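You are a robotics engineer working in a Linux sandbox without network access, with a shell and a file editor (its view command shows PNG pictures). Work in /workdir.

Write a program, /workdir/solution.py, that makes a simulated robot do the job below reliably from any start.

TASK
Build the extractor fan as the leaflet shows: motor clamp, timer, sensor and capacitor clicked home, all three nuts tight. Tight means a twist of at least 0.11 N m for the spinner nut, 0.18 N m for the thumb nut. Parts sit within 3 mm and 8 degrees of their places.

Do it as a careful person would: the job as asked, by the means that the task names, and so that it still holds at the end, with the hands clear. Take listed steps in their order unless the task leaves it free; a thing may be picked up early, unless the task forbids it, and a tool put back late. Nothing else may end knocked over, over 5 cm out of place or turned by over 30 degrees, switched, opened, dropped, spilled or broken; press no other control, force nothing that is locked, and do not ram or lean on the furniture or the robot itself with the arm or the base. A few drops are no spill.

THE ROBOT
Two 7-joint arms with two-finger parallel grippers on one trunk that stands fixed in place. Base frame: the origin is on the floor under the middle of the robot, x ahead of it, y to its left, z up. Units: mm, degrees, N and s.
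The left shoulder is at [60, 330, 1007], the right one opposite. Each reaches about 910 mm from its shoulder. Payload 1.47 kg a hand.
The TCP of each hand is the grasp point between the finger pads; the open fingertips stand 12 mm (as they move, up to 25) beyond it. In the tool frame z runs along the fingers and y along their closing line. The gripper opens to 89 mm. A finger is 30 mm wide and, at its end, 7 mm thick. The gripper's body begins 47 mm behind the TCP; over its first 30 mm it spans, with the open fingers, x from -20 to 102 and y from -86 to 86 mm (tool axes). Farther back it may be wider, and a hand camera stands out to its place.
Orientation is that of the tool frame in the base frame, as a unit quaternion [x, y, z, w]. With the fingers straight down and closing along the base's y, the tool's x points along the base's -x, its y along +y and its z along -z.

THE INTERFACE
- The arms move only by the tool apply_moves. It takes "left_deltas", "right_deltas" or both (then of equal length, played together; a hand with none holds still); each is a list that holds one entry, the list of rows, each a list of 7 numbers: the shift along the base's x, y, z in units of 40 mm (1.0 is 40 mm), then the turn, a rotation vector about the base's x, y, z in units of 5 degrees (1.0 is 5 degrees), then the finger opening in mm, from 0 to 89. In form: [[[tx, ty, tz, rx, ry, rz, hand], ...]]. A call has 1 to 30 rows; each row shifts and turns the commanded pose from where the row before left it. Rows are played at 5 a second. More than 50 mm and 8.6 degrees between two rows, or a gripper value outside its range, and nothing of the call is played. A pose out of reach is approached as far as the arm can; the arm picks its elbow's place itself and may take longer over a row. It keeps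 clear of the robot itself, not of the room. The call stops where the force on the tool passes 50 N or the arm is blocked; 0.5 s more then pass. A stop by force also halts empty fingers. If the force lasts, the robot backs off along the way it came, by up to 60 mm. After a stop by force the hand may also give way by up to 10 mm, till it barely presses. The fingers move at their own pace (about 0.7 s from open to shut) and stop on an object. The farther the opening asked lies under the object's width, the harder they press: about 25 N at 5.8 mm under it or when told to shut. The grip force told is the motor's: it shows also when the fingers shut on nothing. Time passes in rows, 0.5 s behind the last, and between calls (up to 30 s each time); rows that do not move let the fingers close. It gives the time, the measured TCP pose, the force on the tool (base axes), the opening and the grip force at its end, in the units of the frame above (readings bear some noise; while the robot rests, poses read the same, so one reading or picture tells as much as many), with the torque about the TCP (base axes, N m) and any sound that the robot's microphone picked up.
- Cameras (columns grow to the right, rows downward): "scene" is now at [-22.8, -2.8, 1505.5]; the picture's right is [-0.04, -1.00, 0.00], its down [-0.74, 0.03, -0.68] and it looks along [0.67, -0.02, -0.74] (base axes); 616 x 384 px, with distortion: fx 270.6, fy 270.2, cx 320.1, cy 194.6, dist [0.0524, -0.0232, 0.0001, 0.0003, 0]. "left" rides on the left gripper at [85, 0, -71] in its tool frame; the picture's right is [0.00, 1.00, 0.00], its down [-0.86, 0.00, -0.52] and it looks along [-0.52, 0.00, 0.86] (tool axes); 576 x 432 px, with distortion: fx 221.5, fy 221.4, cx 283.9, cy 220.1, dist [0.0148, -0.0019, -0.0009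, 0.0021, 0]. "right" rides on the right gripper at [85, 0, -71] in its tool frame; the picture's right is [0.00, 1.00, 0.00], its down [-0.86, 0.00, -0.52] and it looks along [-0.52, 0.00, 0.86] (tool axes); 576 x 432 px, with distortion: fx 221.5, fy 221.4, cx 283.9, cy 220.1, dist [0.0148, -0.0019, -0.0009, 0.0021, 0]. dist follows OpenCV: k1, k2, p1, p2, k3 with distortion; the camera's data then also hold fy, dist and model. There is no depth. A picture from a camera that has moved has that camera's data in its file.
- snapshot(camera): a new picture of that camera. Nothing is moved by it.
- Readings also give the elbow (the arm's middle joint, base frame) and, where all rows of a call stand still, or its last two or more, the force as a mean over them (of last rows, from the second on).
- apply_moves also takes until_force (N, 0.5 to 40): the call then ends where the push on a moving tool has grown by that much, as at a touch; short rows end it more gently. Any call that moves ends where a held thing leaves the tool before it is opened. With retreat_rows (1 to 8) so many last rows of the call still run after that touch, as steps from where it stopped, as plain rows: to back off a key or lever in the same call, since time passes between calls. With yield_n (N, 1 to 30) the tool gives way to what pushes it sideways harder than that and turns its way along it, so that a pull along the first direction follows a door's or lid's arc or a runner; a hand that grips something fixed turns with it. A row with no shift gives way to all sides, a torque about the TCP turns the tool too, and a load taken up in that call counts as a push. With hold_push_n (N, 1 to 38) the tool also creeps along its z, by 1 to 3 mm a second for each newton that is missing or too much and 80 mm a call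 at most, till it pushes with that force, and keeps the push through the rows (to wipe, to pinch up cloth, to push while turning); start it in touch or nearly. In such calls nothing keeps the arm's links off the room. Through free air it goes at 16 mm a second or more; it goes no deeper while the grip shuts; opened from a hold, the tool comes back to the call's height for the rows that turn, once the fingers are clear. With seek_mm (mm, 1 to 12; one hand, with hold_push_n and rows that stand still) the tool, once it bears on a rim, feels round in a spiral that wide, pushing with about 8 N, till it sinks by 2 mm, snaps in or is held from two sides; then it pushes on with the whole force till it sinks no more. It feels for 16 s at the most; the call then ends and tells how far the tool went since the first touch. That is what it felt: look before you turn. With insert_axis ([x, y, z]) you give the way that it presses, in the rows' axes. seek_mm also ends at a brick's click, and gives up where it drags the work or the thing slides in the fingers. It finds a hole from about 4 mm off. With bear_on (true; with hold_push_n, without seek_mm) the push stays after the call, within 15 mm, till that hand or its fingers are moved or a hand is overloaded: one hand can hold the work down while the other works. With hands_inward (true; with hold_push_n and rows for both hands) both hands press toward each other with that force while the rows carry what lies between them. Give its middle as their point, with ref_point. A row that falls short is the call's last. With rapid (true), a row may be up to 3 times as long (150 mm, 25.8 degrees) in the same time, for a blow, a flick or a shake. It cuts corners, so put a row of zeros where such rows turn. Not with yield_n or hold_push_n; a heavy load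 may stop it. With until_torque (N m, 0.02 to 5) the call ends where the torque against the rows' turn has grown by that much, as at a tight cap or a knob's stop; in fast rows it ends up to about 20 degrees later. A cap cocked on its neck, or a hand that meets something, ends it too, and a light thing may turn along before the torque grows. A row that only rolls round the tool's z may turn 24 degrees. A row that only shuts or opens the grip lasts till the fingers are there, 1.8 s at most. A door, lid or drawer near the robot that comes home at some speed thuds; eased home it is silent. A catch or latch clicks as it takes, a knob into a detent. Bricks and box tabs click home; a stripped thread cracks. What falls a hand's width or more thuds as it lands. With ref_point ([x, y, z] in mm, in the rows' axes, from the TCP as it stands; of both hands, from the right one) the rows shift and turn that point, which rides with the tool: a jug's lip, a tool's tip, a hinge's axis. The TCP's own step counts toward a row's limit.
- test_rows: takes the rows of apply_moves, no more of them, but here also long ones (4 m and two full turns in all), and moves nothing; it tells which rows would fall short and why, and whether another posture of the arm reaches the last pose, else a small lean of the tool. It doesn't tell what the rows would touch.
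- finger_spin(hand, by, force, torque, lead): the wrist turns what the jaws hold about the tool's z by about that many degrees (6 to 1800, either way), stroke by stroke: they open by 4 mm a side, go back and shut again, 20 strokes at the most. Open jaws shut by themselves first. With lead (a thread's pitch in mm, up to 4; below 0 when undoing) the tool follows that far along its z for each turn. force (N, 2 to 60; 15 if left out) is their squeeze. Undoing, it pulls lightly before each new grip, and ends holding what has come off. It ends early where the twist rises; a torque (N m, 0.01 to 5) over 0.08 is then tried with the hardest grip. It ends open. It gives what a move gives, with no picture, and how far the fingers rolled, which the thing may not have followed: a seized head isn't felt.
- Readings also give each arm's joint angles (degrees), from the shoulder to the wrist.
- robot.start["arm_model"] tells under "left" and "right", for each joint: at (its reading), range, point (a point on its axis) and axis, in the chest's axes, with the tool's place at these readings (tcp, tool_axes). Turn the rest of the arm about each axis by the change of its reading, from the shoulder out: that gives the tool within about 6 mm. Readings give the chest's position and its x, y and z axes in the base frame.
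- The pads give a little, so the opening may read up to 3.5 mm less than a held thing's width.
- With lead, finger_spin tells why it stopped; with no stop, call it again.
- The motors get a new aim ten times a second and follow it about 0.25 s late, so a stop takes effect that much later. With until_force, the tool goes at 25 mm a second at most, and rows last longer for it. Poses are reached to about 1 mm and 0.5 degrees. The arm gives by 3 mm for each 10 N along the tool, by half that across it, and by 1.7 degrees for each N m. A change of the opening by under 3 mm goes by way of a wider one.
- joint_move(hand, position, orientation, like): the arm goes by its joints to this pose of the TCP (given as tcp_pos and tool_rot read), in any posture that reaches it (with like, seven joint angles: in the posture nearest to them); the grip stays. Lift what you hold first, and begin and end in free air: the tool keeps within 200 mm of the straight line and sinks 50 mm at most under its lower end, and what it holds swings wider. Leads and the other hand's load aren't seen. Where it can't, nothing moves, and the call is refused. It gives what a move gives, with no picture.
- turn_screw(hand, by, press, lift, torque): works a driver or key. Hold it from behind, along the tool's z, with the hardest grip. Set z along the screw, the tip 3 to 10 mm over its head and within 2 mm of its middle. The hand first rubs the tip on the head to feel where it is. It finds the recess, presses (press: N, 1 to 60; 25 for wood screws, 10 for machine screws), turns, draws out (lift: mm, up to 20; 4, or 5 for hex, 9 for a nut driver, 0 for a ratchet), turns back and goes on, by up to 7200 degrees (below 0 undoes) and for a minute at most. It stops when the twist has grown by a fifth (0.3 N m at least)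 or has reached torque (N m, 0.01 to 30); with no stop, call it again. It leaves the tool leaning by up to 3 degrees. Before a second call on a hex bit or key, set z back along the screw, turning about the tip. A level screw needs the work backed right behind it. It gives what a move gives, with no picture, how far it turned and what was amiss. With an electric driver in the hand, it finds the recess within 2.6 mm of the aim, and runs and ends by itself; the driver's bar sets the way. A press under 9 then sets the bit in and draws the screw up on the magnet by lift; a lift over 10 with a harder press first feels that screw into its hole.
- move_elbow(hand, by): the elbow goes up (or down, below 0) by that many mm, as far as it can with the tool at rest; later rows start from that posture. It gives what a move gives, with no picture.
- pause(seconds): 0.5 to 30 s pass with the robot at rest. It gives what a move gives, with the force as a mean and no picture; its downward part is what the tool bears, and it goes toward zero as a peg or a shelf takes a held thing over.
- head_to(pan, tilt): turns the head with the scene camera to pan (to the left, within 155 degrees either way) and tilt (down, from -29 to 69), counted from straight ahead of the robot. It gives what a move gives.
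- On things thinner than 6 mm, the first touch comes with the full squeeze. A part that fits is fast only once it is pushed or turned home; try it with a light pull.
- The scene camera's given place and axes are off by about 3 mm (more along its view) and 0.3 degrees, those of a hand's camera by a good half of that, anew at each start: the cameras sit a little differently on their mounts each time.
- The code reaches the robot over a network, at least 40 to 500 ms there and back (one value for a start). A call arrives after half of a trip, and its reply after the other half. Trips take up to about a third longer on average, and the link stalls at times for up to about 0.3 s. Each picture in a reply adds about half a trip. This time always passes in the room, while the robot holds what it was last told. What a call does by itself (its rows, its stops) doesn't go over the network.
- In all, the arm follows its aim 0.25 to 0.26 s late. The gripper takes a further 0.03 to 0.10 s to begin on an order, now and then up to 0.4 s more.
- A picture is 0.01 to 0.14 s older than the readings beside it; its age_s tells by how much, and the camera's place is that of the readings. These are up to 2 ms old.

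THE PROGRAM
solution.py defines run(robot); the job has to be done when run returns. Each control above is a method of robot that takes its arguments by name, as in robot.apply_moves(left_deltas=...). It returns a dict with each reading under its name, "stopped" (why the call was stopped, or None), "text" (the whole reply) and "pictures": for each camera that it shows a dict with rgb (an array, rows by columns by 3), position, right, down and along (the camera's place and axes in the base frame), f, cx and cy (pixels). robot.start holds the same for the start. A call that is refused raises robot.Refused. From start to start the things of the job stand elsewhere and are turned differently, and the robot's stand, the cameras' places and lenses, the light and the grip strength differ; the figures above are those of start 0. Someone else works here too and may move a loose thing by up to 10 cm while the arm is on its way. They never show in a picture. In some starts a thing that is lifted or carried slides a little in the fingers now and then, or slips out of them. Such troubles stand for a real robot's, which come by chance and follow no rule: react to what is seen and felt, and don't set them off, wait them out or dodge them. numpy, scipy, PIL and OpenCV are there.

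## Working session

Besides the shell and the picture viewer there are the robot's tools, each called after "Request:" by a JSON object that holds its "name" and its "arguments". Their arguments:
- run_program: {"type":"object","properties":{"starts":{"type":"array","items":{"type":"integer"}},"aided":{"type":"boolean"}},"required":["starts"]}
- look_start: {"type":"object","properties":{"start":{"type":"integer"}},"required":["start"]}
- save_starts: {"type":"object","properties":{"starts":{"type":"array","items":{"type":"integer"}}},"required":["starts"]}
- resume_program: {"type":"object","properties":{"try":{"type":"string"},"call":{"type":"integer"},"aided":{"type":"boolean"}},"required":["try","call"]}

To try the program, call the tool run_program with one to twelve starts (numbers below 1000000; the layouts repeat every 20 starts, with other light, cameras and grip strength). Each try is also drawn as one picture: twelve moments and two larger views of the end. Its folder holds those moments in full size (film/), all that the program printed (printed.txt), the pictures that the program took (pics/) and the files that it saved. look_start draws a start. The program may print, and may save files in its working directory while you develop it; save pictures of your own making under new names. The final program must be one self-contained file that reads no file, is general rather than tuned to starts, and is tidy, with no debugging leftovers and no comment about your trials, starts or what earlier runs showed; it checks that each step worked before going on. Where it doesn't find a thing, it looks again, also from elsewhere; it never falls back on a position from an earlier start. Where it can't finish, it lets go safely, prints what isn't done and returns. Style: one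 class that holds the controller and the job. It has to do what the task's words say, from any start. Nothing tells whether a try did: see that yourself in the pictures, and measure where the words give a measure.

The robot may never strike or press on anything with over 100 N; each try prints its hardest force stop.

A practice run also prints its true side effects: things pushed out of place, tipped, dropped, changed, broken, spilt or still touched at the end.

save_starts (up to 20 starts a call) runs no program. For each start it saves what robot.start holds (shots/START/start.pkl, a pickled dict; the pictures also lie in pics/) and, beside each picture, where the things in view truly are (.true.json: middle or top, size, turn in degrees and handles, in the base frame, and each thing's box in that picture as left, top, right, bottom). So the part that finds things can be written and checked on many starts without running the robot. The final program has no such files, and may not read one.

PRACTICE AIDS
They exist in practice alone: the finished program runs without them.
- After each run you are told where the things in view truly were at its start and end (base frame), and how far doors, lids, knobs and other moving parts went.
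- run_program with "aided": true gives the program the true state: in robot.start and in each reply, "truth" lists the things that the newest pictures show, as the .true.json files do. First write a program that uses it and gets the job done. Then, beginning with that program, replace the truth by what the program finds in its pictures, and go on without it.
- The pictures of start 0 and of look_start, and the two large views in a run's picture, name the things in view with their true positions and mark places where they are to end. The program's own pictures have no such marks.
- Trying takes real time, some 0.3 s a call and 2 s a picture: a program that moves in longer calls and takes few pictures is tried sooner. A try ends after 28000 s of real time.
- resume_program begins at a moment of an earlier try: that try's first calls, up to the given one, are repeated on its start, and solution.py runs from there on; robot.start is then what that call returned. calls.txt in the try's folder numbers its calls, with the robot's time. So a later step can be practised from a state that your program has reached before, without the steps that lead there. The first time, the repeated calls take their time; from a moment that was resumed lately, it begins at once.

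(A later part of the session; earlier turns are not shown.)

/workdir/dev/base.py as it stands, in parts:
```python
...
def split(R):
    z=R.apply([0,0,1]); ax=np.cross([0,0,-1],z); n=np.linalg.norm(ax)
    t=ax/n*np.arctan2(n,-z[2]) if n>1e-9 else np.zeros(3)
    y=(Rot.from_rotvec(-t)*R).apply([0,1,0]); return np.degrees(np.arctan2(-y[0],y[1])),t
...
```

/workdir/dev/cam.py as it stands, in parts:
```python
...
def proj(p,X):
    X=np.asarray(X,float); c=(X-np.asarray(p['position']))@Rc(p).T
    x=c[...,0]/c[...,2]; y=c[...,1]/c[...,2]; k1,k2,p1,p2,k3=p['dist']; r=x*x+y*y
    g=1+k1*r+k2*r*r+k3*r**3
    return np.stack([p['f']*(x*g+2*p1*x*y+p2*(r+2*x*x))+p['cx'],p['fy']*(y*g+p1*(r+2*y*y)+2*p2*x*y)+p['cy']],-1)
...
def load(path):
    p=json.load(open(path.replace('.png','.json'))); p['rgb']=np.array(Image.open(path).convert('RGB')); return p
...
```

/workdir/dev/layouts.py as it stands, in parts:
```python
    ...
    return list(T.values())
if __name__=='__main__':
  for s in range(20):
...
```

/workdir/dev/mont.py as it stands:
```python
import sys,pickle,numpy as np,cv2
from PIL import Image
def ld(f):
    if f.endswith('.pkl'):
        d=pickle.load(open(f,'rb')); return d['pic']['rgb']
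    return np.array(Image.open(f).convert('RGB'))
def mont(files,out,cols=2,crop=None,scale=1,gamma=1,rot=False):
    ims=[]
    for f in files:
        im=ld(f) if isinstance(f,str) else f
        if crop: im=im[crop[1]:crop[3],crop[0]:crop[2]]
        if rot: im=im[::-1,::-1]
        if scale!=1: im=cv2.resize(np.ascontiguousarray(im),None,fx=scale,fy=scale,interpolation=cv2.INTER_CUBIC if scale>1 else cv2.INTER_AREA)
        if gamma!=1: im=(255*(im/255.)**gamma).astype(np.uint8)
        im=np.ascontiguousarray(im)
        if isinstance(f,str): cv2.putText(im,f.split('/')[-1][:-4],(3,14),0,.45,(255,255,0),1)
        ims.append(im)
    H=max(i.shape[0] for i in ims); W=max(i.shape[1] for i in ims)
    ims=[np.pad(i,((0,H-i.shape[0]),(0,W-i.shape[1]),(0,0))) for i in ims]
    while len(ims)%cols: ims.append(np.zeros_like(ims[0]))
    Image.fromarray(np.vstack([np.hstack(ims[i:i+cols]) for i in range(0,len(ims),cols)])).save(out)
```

```bash
cd /workdir; head -36 runs/004_start2/printed.txt | cut -c1-260; cd dev;  python3 -c "
from mont import *
R='../runs/004_start2/'
mont([R+'leaf.pkl'],'t.png',1,scale=3,rot=True,crop=(60,60,520,400))
import glob
mont(sorted(glob.glob(R+'h[ABC]*.pkl'))+[R+'open%d.pkl'%o for o in (89,40,0)],'t2.png',4,scale=.8)
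"
```

```text
a t 4.3 p [560.0, -198.8, 962.7] yaw -30.13 tilt [0.  0.1] F [0.7, -0.7, 0.9] M [0.02, 0.06, -0.02] o 88.6 0.1 q [74, 21, -67, 106, 21, 68, -150] stop None {}
still t 5.2 p [559.8, -198.9, 962.7] yaw -30.13 tilt [0. 0.] F [0.5, 0.6, -0.3] M [0.0, -0.02, 0.01] o 88.6 0.0 q [74, 21, -67, 106, 20, 67, -150] stop None {}
still t 6.1 p [559.8, -198.8, 962.7] yaw -30.13 tilt [0. 0.] F [0.8, -0.4, -0.9] M [-0.01, 0.01, 0.0] o 88.6 0.1 q [74, 21, -67, 106, 20, 67, -150] stop None {}
still t 7.0 p [559.8, -198.9, 962.7] yaw -30.13 tilt [0. 0.] F [-0.9, 0.4, -0.3] M [0.0, 0.01, 0.0] o 88.6 0.0 q [74, 21, -67, 106, 20, 67, -150] stop None {}
+.3x t 7.8 p [559.8, -198.8, 962.7] yaw -30.13 tilt [0. 0.] F [0.4, 0.5, 0.1] M [0.0, -0.05, 0.04] o 88.6 0.1 q [74, 21, -67, 106, 20, 67, -150] stop None {}
+.3x t 8.7 p [559.5, -200.0, 961.6] yaw -30.13 tilt [0. 0.] F [-0.9, 0.9, 0.6] M [0.01, -0.01, 0.01] o 88.6 0.0 q [74, 20, -67, 106, 20, 67, -150] stop None {}
+.3x t 9.5 p [560.3, -199.9, 961.5] yaw -30.13 tilt [0.  0.1] F [0.1, 0.7, -0.4] M [-0.01, -0.01, -0.02] o 88.6 0.1 q [74, 21, -67, 106, 21, 67, -150] stop None {}
+.3x t 10.3 p [560.5, -199.9, 960.5] yaw -30.13 tilt [0. 0.] F [0.0, 0.4, 0.3] M [0.0, 0.01, 0.01] o 88.6 0.1 q [74, 21, -67, 106, 21, 67, -150] stop None {}
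-.3x t 11.2 p [560.5, -199.9, 960.5] yaw -30.13 tilt [0. 0.] F [-0.7, -0.2, 0.3] M [0.0, 0.02, 0.02] o 88.6 0.2 q [74, 21, -67, 106, 21, 67, -150] stop None {}
-.3x t 12.1 p [560.6, -199.9, 960.6] yaw -30.13 tilt [0. 0.] F [0.5, -1.1, -0.4] M [-0.02, 0.0, 0.0] o 88.6 0.0 q [74, 21, -67, 106, 21, 67, -150] stop None {}
-.3x t 12.9 p [560.5, -199.9, 960.5] yaw -30.13 tilt [0. 0.] F [-0.2, 0.4, 0.9] M [0.01, 0.02, 0.0] o 88.6 0.0 q [74, 21, -67, 106, 21, 67, -150] stop None {}
-.3x t 13.8 p [560.5, -199.9, 960.5] yaw -30.13 tilt [0. 0.] F [-0.5, 0.5, -0.9] M [0.01, -0.02, 0.01] o 88.6 0.1 q [74, 21, -67, 106, 21, 67, -150] stop None {}
+.3yaw t 14.6 p [560.6, -200.0, 960.5] yaw -29.55 tilt [0. 0.] F [0.8, -0.3, 0.2] M [0.01, -0.02, -0.05] o 88.6 0.0 q [74, 21, -67, 106, 21, 67, -151] stop None {}
+.3yaw t 15.4 p [560.5, -199.9, 960.6] yaw -29.55 tilt [0. 0.] F [0.4, 0.3, 0.4] M [-0.03, -0.01, -0.04] o 88.6 0.0 q [74, 21, -67, 106, 21, 67, -151] stop None {}
+.3yaw t 16.3 p [559.7, -199.8, 960.4] yaw -29.07 tilt [0.  0.1] F [0.4, -0.1, -0.3] M [-0.02, -0.01, -0.01] o 88.6 0.1 q [74, 20, -67, 106, 20, 67, -151] stop None {}
go t 17.2 p [559.7, -200.1, 959.6] yaw -30.02 tilt [0. 0.] F [-0.1, -0.1, -0.6] M [-0.01, 0.0, 0.04] o 88.6 0.0 q [74, 21, -67, 106, 21, 67, -150] stop None {}
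go t 18.0 p [559.6, -200.1, 959.6] yaw -30.02 tilt [0.  0.1] F [-0.5, 0.0, -0.3] M [-0.02, 0.01, 0.02] o 88.6 0.0 q [74, 20, -67, 106, 21, 67, -150] stop None {}
go t 19.0 p [560.7, -200.2, 960.4] yaw -30.02 tilt [0.  0.1] F [-0.1, 0.3, 0.3] M [0.01, 0.01, -0.01] o 88.6 0.1 q [74, 21, -67, 106, 21, 67, -150] stop None {}
hA20 t 21.1 p [579.6, -89.0, 867.0] yaw -20.04 tilt [-0.1 -0.5] F [-0.5, 0.1, 0.9] M [0.01, 0.01, 0.03] o 88.6 0.0 q [68, 37, -52, 99, 33, 60, -156] stop None {}
hA70 t 24.0 p [591.9, -80.0, 868.9] yaw -69.64 tilt [-0.1 -0.1] F [0.5, -0.3, -0.9] M [0.0, -0.01, 0.05] o 88.6 0.1 q [70, 44, -58, 94, 40, 66, -109] stop None {}
hA120 t 26.9 p [606.0, -81.0, 868.1] yaw -120.25 tilt [ 0.3 -0.2] F [0.0, 0.2, 0.5] M [0.03, 0.02, 0.0] o 88.6 0.0 q [70, 50, -64, 90, 47, 71, -62] stop None {}
hA170 t 29.7 p [613.1, -92.1, 867.6] yaw -170.13 tilt [0.1 0.4] F [-0.1, 0.5, -0.5] M [0.03, -0.02, 0.02] o 88.6 0.0 q [70, 56, -70, 88, 54, 76, -16] stop None {}
hA220 t 32.6 p [611.9, -108.4, 869.6] yaw 140.01 tilt [-0.2 -0.4] F [0.5, -0.3, 1.2] M [-0.01, 0.0, 0.01] o 88.6 0.1 q [73, 61, -78, 90, 60, 79, 29] stop None {}
hA265 t 35.3 p [598.7, -113.3, 866.4] yaw 94.94 tilt [0.1 0.3] F [0.8, 0.3, 0.4] M [0.0, -0.01, -0.02] o 88.6 0.1 q [76, 63, -82, 93, 64, 82, 72] stop None {}
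hA305 t 37.8 p [587.1, -109.7, 868.4] yaw 55.03 tilt [-0.3 -0. ] F [0.4, -0.3, 0.1] M [0.02, 0.03, 0.02] o 88.6 0.0 q [79, 67, -86, 95, 67, 85, 111] stop None {}
hB290 t 40.3 p [613.5, -48.8, 851.1] yaw 70.08 tilt [-23.2   8.3] F [-0.4, 0.6, 0.4] M [0.01, 0.01, 0.02] o 88.6 0.1 q [57, 77, -78, 44, 52, 104, 121] stop None {}
hB240 t 43.6 p [572.5, -53.4, 851.8] yaw 119.72 tilt [-22.1 -12. ] F [0.0, -0.6, 0.7] M [-0.01, 0.0, -0.04] o 88.6 0.0 q [91, 74, -84, 93, 51, 72, 65] stop None {}
hB190 t 46.9 p [547.5, -87.3, 850.4] yaw 170.13 tilt [ -3.9 -24.7] F [0.3, -0.5, 0.0] M [-0.01, 0.02, 0.01] o 88.6 0.1 q [105, 57, -80, 123, 66, 40, 0] stop None {}
hB140 t 50.2 p [557.8, -128.0, 851.2] yaw -139.86 tilt [ 16.1 -19.2] F [-0.5, -0.6, 0.8] M [0.01, -0.02, 0.01] o 88.6 0.0 q [89, 34, -72, 127, 75, 38, -73] stop None {}
hB90 t 53.4 p [597.8, -146.5, 851.1] yaw -90.08 tilt [24.9 -0.1] F [-0.1, -0.8, -0.5] M [0.0, 0.01, 0.03] o 88.6 0.0 q [58, 39, -58, 105, 64, 67, -117] stop None {}
hB40 t 56.7 p [636.1, -128.4, 851.0] yaw -40.03 tilt [16.  19.4] F [1.3, -0.2, 0.1] M [0.01, 0.03, -0.01] o 88.6 0.1 q [35, 56, -44, 63, 51, 94, -146] stop None {}
hC30 t 59.8 p [520.4, -51.3, 854.2] yaw -29.63 tilt [-14.8 -26.2] F [-0.2, -0.1, 0.4] M [0.02, 0.02, 0.0] o 88.6 0.1 q [108, 50, -74, 122, 33, 35, -131] stop None {}
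hC120 t 63.8 p [617.1, -26.1, 854.8] yaw -103.14 tilt [-23.7   7.4] F [0.6, -0.6, -0.5] M [0.01, -0.04, -0.08] o 88.6 0.1 q [44, 77, -58, 20, 37, 108, -54] stop None {'right hand out of reach, approached as far as the arm can': 'row 15 (row 15: the arm is stre
hC210 t 67.8 p [654.6, -104.8, 854.3] yaw -176.16 tilt [ 2.9 20. ] F [0.0, 1.2, 0.1] M [-0.01, 0.06, -0.01] o 88.6 0.0 q [24, 72, -38, 24, 43, 108, 7] stop None {'right hand out of reach, approached as far as the arm can': 'row 14 (row 14: the arm is stretched
hC300 t 73.3 p [552.0, -173.2, 853.3] yaw 60.03 tilt [ 26.1 -15. ] F [0.3, -0.3, 0.5] M [0.0, 0.04, 0.01] o 88.6 0.1 q [78, 26, -70, 129, 76, 47, 76] stop None {}
touch89 t 86.5 p [460.7, -279.9, 752.3] yaw -90.40 tilt [0.  0.2] F [-0.7, -0.5, 1.4] M [0.01, -0.07, 0.0] o 88.6 0.1 q [61, 22, -50, 141, 36, 30, -108] stop stopped in row 16 (right hand): the force on the tool changed by as much as was asked; the commanded p
```

View /workdir/dev/t.png

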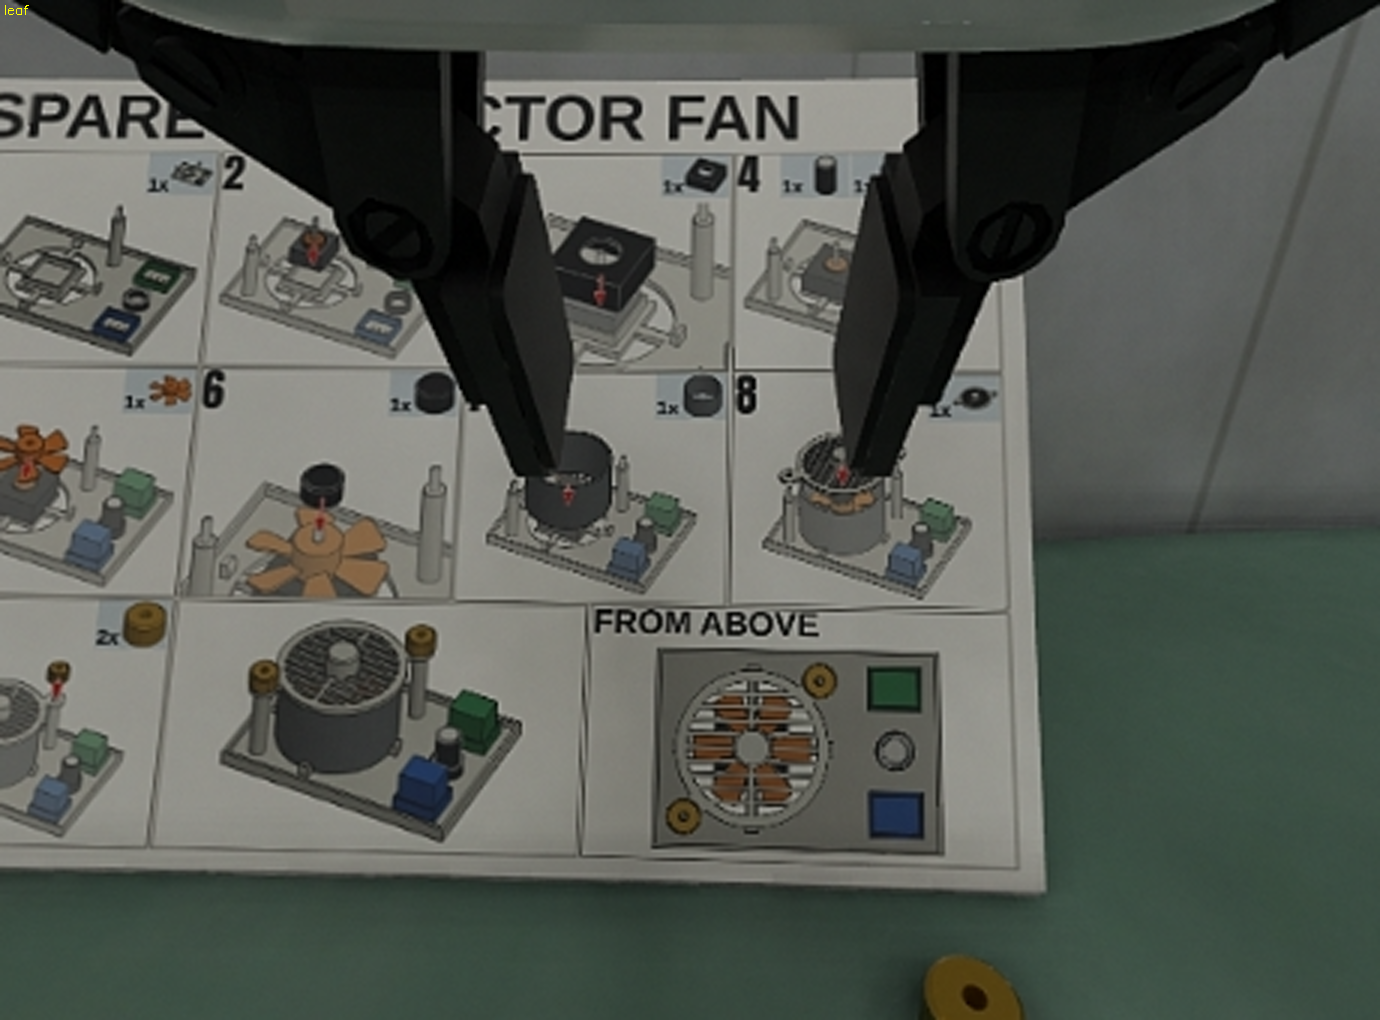

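View /workdir/dev/t2.png

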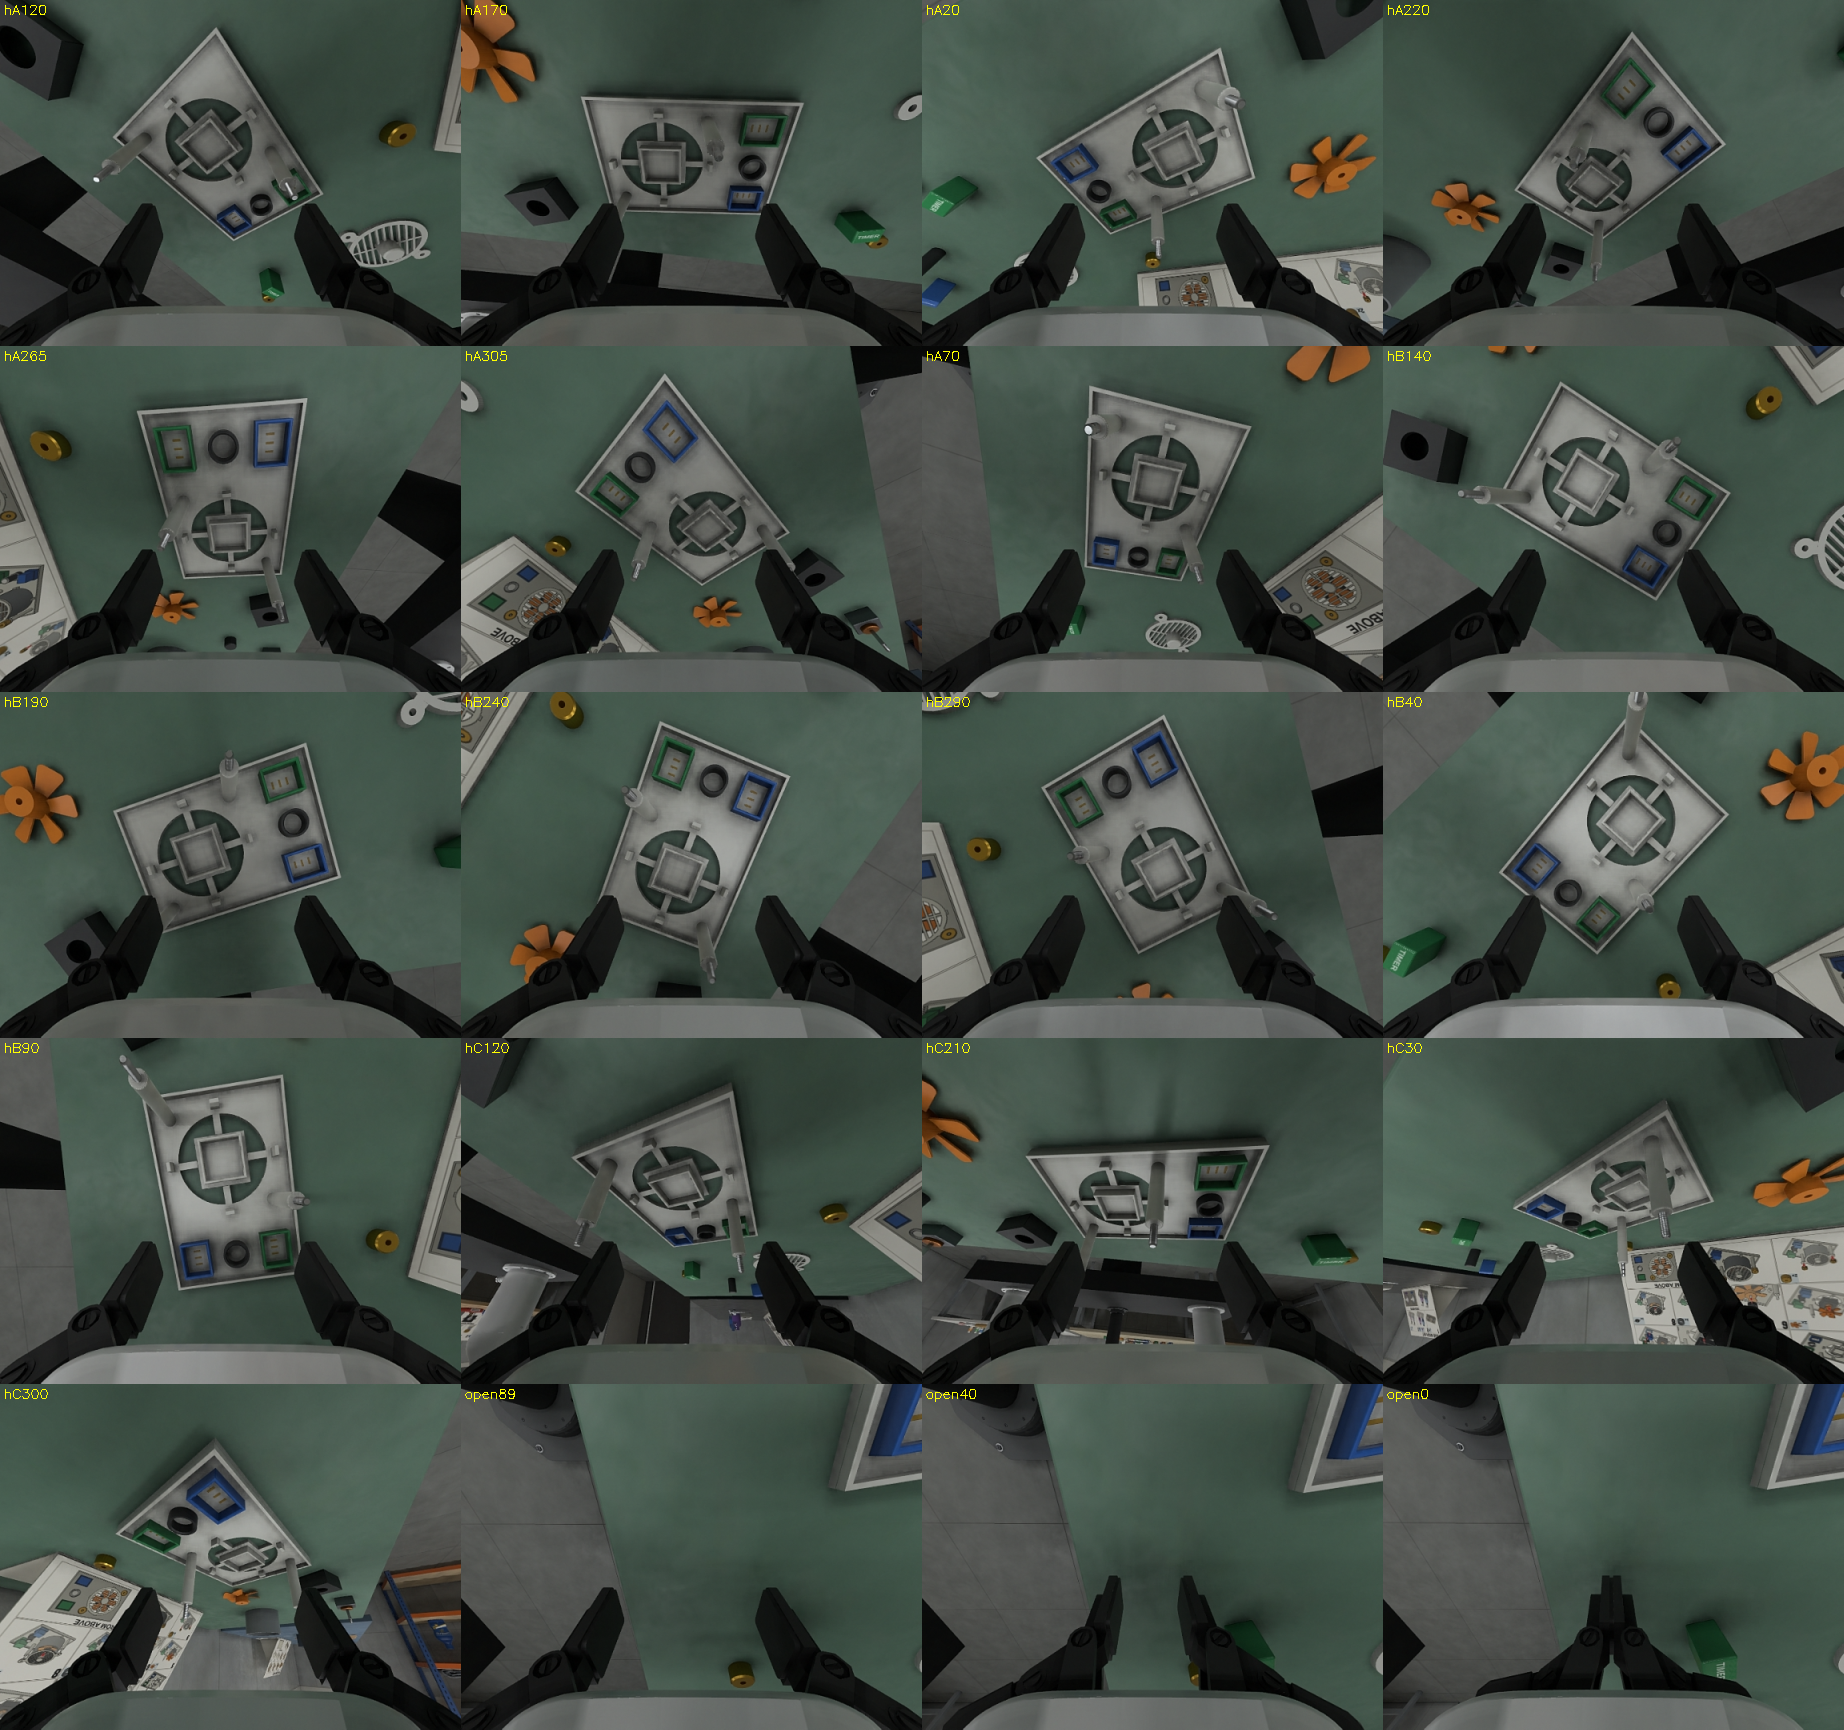

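```bash
cd /workdir/dev; cat > vis.py <<'E'
import numpy as np, cv2, pickle
from scipy.spatial.transform import Rotation as Rot
from scipy.optimize import least_squares
def pose(p=(0,0,0),yaw=0,rv=None):
    T=np.eye(4); T[:3,3]=p; T[:3,:3]=Rot.from_euler('z',yaw,degrees=True).as_matrix() if rv is None else Rot.from_rotvec(rv,degrees=True).as_matrix(); return T
inv=np.linalg.inv
def mv(T,X): return X@T[:3,:3].T+T[:3,3]
def rect(a,b,x=0,y=0): return np.array([[-a,-b],[a,-b],[a,b],[-a,b]])/2+[x,y]
def disc(d,x=0,y=0): return np.array([x,y,d/2])
def solid(m,outer,z0,z1,hole=None,at=None): return dict(m=m,outer=outer,hole=hole,z=(z0,z1),at=np.eye(4) if at is None else at)
def span(s,o,d):
    if s.ndim==1:
        e=o[:2]-s[:2]; a=d[:,0]**2+d[:,1]**2+1e-12; b=d[:,:2]@e; q=b*b-a*(e@e-s[2]**2)
        r=np.sqrt(np.maximum(q,0)); return np.where(q>0,(-b-r)/a,np.inf),np.where(q>0,(-b+r)/a,-np.inf)
    e=np.roll(s,-1,0)-s; n=np.c_[e[:,1],-e[:,0]]; den=n@d[:,:2].T; den[den==0]=1e-12
    t=((s-o[:2])*n).sum(1)[:,None]/den
    return np.where(den<0,t,-np.inf).max(0),np.where(den>0,t,np.inf).min(0)
def cast(solids,d):
    """solids: list of (solid, T_cam_solid); d rays in cam frame with z=1"""
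    depth=np.full(len(d),np.inf); idx=np.full(len(d),-1); cap=np.zeros(len(d),bool)
    for i,(s,T) in enumerate(solids):
        o=-T[:3,3]@T[:3,:3]; e=d@T[:3,:3]; ez=np.where(e[:,2]==0,1e-12,e[:,2])
        a,b=(s['z'][0]-o[2])/ez,(s['z'][1]-o[2])/ez; zi=np.minimum(a,b)
        t0,t1=span(s['outer'],o,e); t0=np.maximum(t0,zi); t1=np.minimum(t1,np.maximum(a,b))
        if s['hole'] is not None:
            u0,u1=span(s['hole'],o,e); t0=np.where((t0>=u0)&(t0<u1),u1,t0)
        hit=(t0<t1)&(t0>0)&(t0<depth)
        depth[hit]=t0[hit]; idx[hit]=i; cap[hit]=(t0==zi)[hit]
    return depth,idx,cap
def outline(s,eye,step,counts=None):
    P=[];D=[];z0,z1=s['z']; cs=[]
    def N(L):
        n=counts.pop(0) if counts is not None else max(1,int(L/step)); cs.append(n); return n
    def seg(a,b):
        a=np.array(a);b=np.array(b);L=np.linalg.norm(b-a); n=N(L)
        P.append(a+(b-a)*((np.arange(n)+.5)/n)[:,None]); D.append(np.tile((b-a)/L,(n,1)))
    for c in (s['outer'],s['hole']):
        if c is None: continue
        if c.ndim==1:
            n=max(12,N(2*np.pi*c[2])); a=np.arange(n)*2*np.pi/n
            for z in (z0,z1):
                P.append(np.c_[c[0]+c[2]*np.cos(a),c[1]+c[2]*np.sin(a),np.full(n,z)]); D.append(np.c_[-np.sin(a),np.cos(a),np.zeros(n)])
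            if c is s['outer']:
                e=eye[:2]-c[:2]; h=np.arccos(min(1,c[2]/np.linalg.norm(e)))
                for a in np.arctan2(e[1],e[0])+np.array([h,-h]):
                    q=c[:2]+c[2]*np.array([np.cos(a),np.sin(a)]); seg([*q,z0],[*q,z1])
        else:
            for a,b in zip(c,np.roll(c,-1,0)):
                seg([*a,z0],[*b,z0]); seg([*a,z1],[*b,z1]); seg([*a,z0],[*a,z1])
    return mv(s['at'],np.vstack(P)),np.vstack(D)@s['at'][:3,:3].T,cs
def camT(p):
    u,_,v=np.linalg.svd(np.array([p['right'],p['down'],p['along']]).T); T=np.eye(4); T[:3,:3]=u@v; T[:3,3]=p['position']; return T
def px(p,c):
    x=c[...,0]/c[...,2]; y=c[...,1]/c[...,2]; k1,k2,p1,p2,k3=p['dist']; r=x*x+y*y
    g=1+k1*r+k2*r*r+k3*r**3
    return np.stack([p['f']*(x*g+2*p1*x*y+p2*(r+2*x*x))+p['cx'],p['fy']*(y*g+p1*(r+2*y*y)+2*p2*x*y)+p['cy']],-1)
def rays(p,uv):
    K=np.array([[p['f'],0,p['cx']],[0,p['fy'],p['cy']],[0,0,1.]])
    n=cv2.undistortPoints(np.asarray(uv,float).reshape(-1,1,2),K,np.array(p['dist'],float)).reshape(-1,2)
    return np.c_[n,np.ones(len(n))]
COL=dict(table=(78,98,84),white=(165,162,155),blue=(50,80,140),green=(40,100,55),black=(35,35,35),grey=(85,85,88),steel=(120,120,120),copper=(130,70,30),orange=(170,90,35),brass=(100,80,20),iron=(60,60,63),finger=(22,22,22),dark=(40,20,5))
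TABLE=solid('table',rect(4000,4000),-30,0)
def sample(img,uv):
    s=uv.shape[:-1]; u=uv.reshape(len(uv),-1,2).astype(np.float32)
    return cv2.remap(img,u[...,0],u[...,1],cv2.INTER_CUBIC,borderMode=cv2.BORDER_REPLICATE).reshape(*s,-1)
def edges(p,model,Tco,others,mask=None,step=2.,creases=False):
    """returns index, counts, uv, normal, contrast for visible outline samples"""
    eye=inv(Tco)[:3,3]; st=step*np.linalg.norm(eye)/p['f']
    O=[outline(s,mv(inv(s['at']),eye),st) for s in model]
    P=np.vstack([o[0] for o in O]); D=np.vstack([o[1] for o in O])
    c=mv(Tco,P); uv=px(p,c); t=px(p,mv(Tco,P+.1*D))-uv; t/=np.linalg.norm(t,axis=1)[:,None]+1e-12; n=np.c_[-t[:,1],t[:,0]]
    H,W=p['rgb'].shape[:2]
    k=np.flatnonzero((c[:,2]>20)&(np.abs(c[:,:2]).max(1)<1.6*c[:,2])&(uv[:,0]>5)&(uv[:,0]<W-6)&(uv[:,1]>5)&(uv[:,1]<H-6))
    if mask is not None: k=k[~mask[uv[k,1].round().astype(int),uv[k,0].round().astype(int)]]
    S=[(s,Tco@s['at']) for s in model]+others
    dep,_,_=cast(S,c[k]/c[k,2:]); k=k[dep>c[k,2]-.3]
    col=np.array([COL[s['m']] for s,_ in S]+[COL['table']],float)
    _,a,ca=cast(S,rays(p,uv[k]+.8*n[k])); _,b,cb=cast(S,rays(p,uv[k]-.8*n[k]))
    con=col[a]-col[b]; ok=np.abs(con).max(1)>0
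    if creases:
        cr=~ok&(ca!=cb); con[cr]=(col[a]*.3*(ca.astype(float)-cb)[:,None])[cr]; ok|=cr
    k=k[ok]
    return k,[o[2] for o in O],P[k],uv[k],n[k],con[ok]
def search(img,uv,n,con,R):
    s=np.arange(-R-1,R+1.01,.25); t=np.c_[n[:,1],-n[:,0]]
    pr=sum(sample(img,uv[:,None]+s[None,:,None]*n[:,None]+j*t[:,None]) for j in (-.7,0,.7))/3
    g=pr[:,4:]-pr[:,:-4]; s=s[2:-2]
    big=np.abs(con.mean(1))>25
    m=np.where(big[:,None],(g*(con/np.linalg.norm(con,axis=1)[:,None])[:,None]).sum(2),np.linalg.norm(g,axis=2))
    pk=(m[:,1:-1]>=m[:,:-2])&(m[:,1:-1]>m[:,2:])
    sc=np.where(pk,m[:,1:-1]*np.exp(-.5*(s[1:-1]/R)**2*2),0); i=sc.argmax(1)+1; r=np.arange(len(m))
    a,b,c=m[r,i-1],m[r,i],m[r,i+1]
    off=s[i]+.25*np.clip(.5*(a-c)/np.minimum(a-2*b+c,-1e-6),-1,1)
    return off,np.where(sc.max(1)>0,b,0)
def prep(p): return cv2.GaussianBlur(p['rgb'].astype(np.float32),(0,0),.6)
def draw(p,uv,out=None,off=None,n=None,s=4,crop=None,gamma=.7):
    if crop is None: crop=[*np.maximum(uv.min(0)-8,0).astype(int),*(uv.max(0)+8).astype(int)]
    im=cv2.resize(p['rgb'][crop[1]:crop[3],crop[0]:crop[2]],None,fx=s,fy=s,interpolation=cv2.INTER_CUBIC)
    im=(255*(im/255.)**gamma).astype(np.uint8)
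    for i,q in enumerate(uv):
        a=(q-crop[:2]+.5)*s-.5; cv2.circle(im,tuple(np.round(a).astype(int)),1,(255,0,0),-1)
    return im
def offline(obs,build,par,free,iters=(3,2,1.5,1.5,1.5),creases=False,verbose=True):
    """obs: list of dict(p, Tco=fn(par), others=fn(par), mask). fits par[free]"""
    par=dict(par)
    for R in iters:
        M=build(par); E=[]
        for o in obs:
            p=o['p']; M=(o.get('build') or build)(par)
            k,cs,P,uv,n,con=edges(p,M,o['Tco'](par),o['others'](par),o.get('mask'),creases=creases)
            off,st=search(o.setdefault('img',prep(p)),uv,n,con,R); w=np.clip((st-3)/10,0,1)
            E.append((k,cs,uv+off[:,None]*n,n,w)); o['uv']=uv; o['off']=off; o['w']=w; o['n']=n
        def res(x):
            q=dict(par); q.update(zip(free,x)); out=[]
            for o,(k,cs,tg,n,w) in zip(obs,E):
                M=(o.get('build') or build)(q); T=o['Tco'](q); eye=inv(T)[:3,3]
                P=np.vstack([outline(s,mv(inv(s['at']),eye),1,list(c))[0] for s,c in zip(M,cs)])[k]
                out.append(((px(o['p'],mv(T,P))-tg)*n).sum(1)*w)
            return np.concatenate(out+[(x-x0)*.05])
        x0=np.array([par[f] for f in free],float); x=x0.copy()
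        r=res(x); J=np.array([(res(x+.01*e)-r)/.01 for e in np.eye(len(x))]).T; dx=np.zeros(len(x))
        for _ in range(8):
            e=r+J@dx; w=1/(1+(e/(.25*R))**2); dx=-np.linalg.solve(J.T@(J*w[:,None]),J.T@(r*w))
        par.update(zip(free,x+dx)); e=r+J@dx
        if verbose: print('R',R,'n',len(r),'med',np.median(np.abs(e)).round(3))
    sd=np.sqrt(np.diag(inv(J.T@(J*w[:,None]))))*.3
    if verbose: print(', '.join(f'{f}={par[f]:.2f}({s:.2f})' for f,s in zip(free,sd)))
    return par
E
cat > fith.py <<'E'
from vis import *
import glob
from mont import mont
R='../runs/004_start2/'
P=[pickle.load(open(f,'rb'))['pic'] for f in sorted(glob.glob(R+'h[ABC]*.pkl'))]
g=np.median([p['rgb'].mean(2) for p in P],0); mask=(g<40); mask[378:]=True; mask[:240]=False
mask=cv2.dilate(mask.astype(np.uint8),np.ones((11,11),np.uint8))>0
np.save('mask89.npy',mask)
def build(q):
    fx=q['fx']; fl=q['fl']
    M=[solid('white',rect(216,148),0,fl,disc(q['vent'],fx)),solid('white',rect(q['L'],q['W']),0,q['rim'],rect(q['L']-2*q['rt'],q['W']-2*q['rt'])),
       solid('white',rect(104,q['sp'],fx),0,fl),solid('white',rect(q['sp'],104,fx),0,fl),solid('white',rect(q['pl'],q['pl'],fx),0,q['plh']),
       solid('white',rect(q['so'],q['so'],fx),fl,q['sh'],rect(q['si'],q['si'],fx)),
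       solid('black',disc(q['co'],q['sx']),fl,q['ch'],disc(q['ci'],q['sx']))]
    for m,s in (('green',1),('blue',-1)):
        M.append(solid(m,rect(q['ma'],q['mb'],q['sx'],s*q['sy']),fl,q['mh'],rect(q['mai'],q['mbi'],q['sx'],s*q['sy'])))
        M.append(solid('white',disc(q['pd'],fx+s*q['px'],s*q['py']),fl,q['ph']))
        M.append(solid('white',disc(q['sd'],fx+s*q['px'],s*q['py']),q['ph'],q['st']))
        M.append(solid('white',rect(q['lt'],q['lw'],fx+s*q['lr']),fl,q['lh'])); M.append(solid('white',rect(q['lw'],q['lt'],fx,s*q['lr']),fl,q['lh']))
    return M
par=dict(fx=-34,fl=4,vent=100,L=216,W=148,rim=12,rt=3,sp=8,pl=56,plh=4,so=47,sh=12,si=41,co=29,ci=23,ch=16,sx=74,sy=46,ma=41,mb=33,mai=35,mbi=27,mh=16,pd=14,px=50.2,py=50.2,ph=74,sd=6,st=94,lt=5,lw=10,lr=57.5,lh=14,
  x=597,y=-96,z=740,yaw=-82,cx=0,cy=0,cz=0,ra=0,rb=0,rc=0,f=0)
def C(p,q): return camT(p)@pose([q['cx'],q['cy'],q['cz']],rv=[q['ra'],q['rb'],q['rc']])
obs=[dict(p=p,mask=mask,Tco=lambda q,p=p:inv(C(p,q))@pose([q['x'],q['y'],q['z']],q['yaw']),others=lambda q,p=p:[(TABLE,inv(C(p,q))@pose([0,0,q['z']]))]) for p in P]
if __name__=='__main__':
    base=['x','y','yaw','cx','cy','cz','ra','rb','rc']
    par=offline(obs,build,par,base,(4,3,2))
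    par=offline(obs,build,par,base+'fx fl vent L W rim sp pl plh co ci ch sx sy ma mb mai mbi mh pd px py ph sd st'.split(),(2,1.5,1.5,1.5))
    pickle.dump(par,open('hpar.pkl','wb'))
    for o in obs: print(np.median(np.abs(o['off'])).round(2),end=' ')
    ims=[]
    for i in (7,15):
        o=obs[i]; k,cs,Pp,uv,n,con=edges(o['p'],build(par),o['Tco'](par),o['others'](par),mask,creases=True); ims.append(draw(o['p'],uv,s=5,gamma=1))
    mont(ims,'t.png',1)
E
time python3 fith.py
```

```text
R 4 n 20145 med 0.378
R 3 n 20181 med 0.34
R 2 n 20223 med 0.297
x=597.14(0.00), y=-94.83(0.00), yaw=-81.70(0.01), cx=-0.37(0.03), cy=1.34(0.02), cz=-0.21(0.01), ra=-0.14(0.01), rb=-0.04(0.01), rc=-0.01(0.01)
R 2 n 20256 med 0.187
R 1.5 n 19279 med 0.156
R 1.5 n 19677 med 0.152
R 1.5 n 19716 med 0.151
x=597.13(0.00), y=-94.78(0.01), yaw=-81.70(0.01), cx=-0.37(0.03), cy=1.26(0.02), cz=-0.28(0.02), ra=-0.21(0.01), rb=-0.04(0.01), rc=-0.02(0.01), fx=-33.87(0.01), fl=5.24(0.02), vent=99.74(0.02), L=215.42(0.03), W=147.56(0.02), rim=12.39(0.02), sp=7.65(0.02), pl=56.26(0.02), plh=5.51(0.05), co=29.53(0.02), ci=22.72(0.03), ch=16.67(0.04), sx=73.95(0.01), sy=45.96(0.01), ma=40.88(0.02), mb=32.87(0.02), mai=34.88(0.03), mbi=26.81(0.02), mh=16.71(0.03), pd=14.15(0.02), px=50.94(0.01), py=50.91(0.01), ph=74.43(0.04), sd=3.81(0.03), st=93.15(0.04)
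0.16 0.25 0.22 0.11 0.16 0.17 0.16 0.16 0.21 0.25 0.13 0.13 0.16 0.26 0.26 0.31 0.28 
real	0m57.079s
user	0m55.778s
sys	0m0.873s
```

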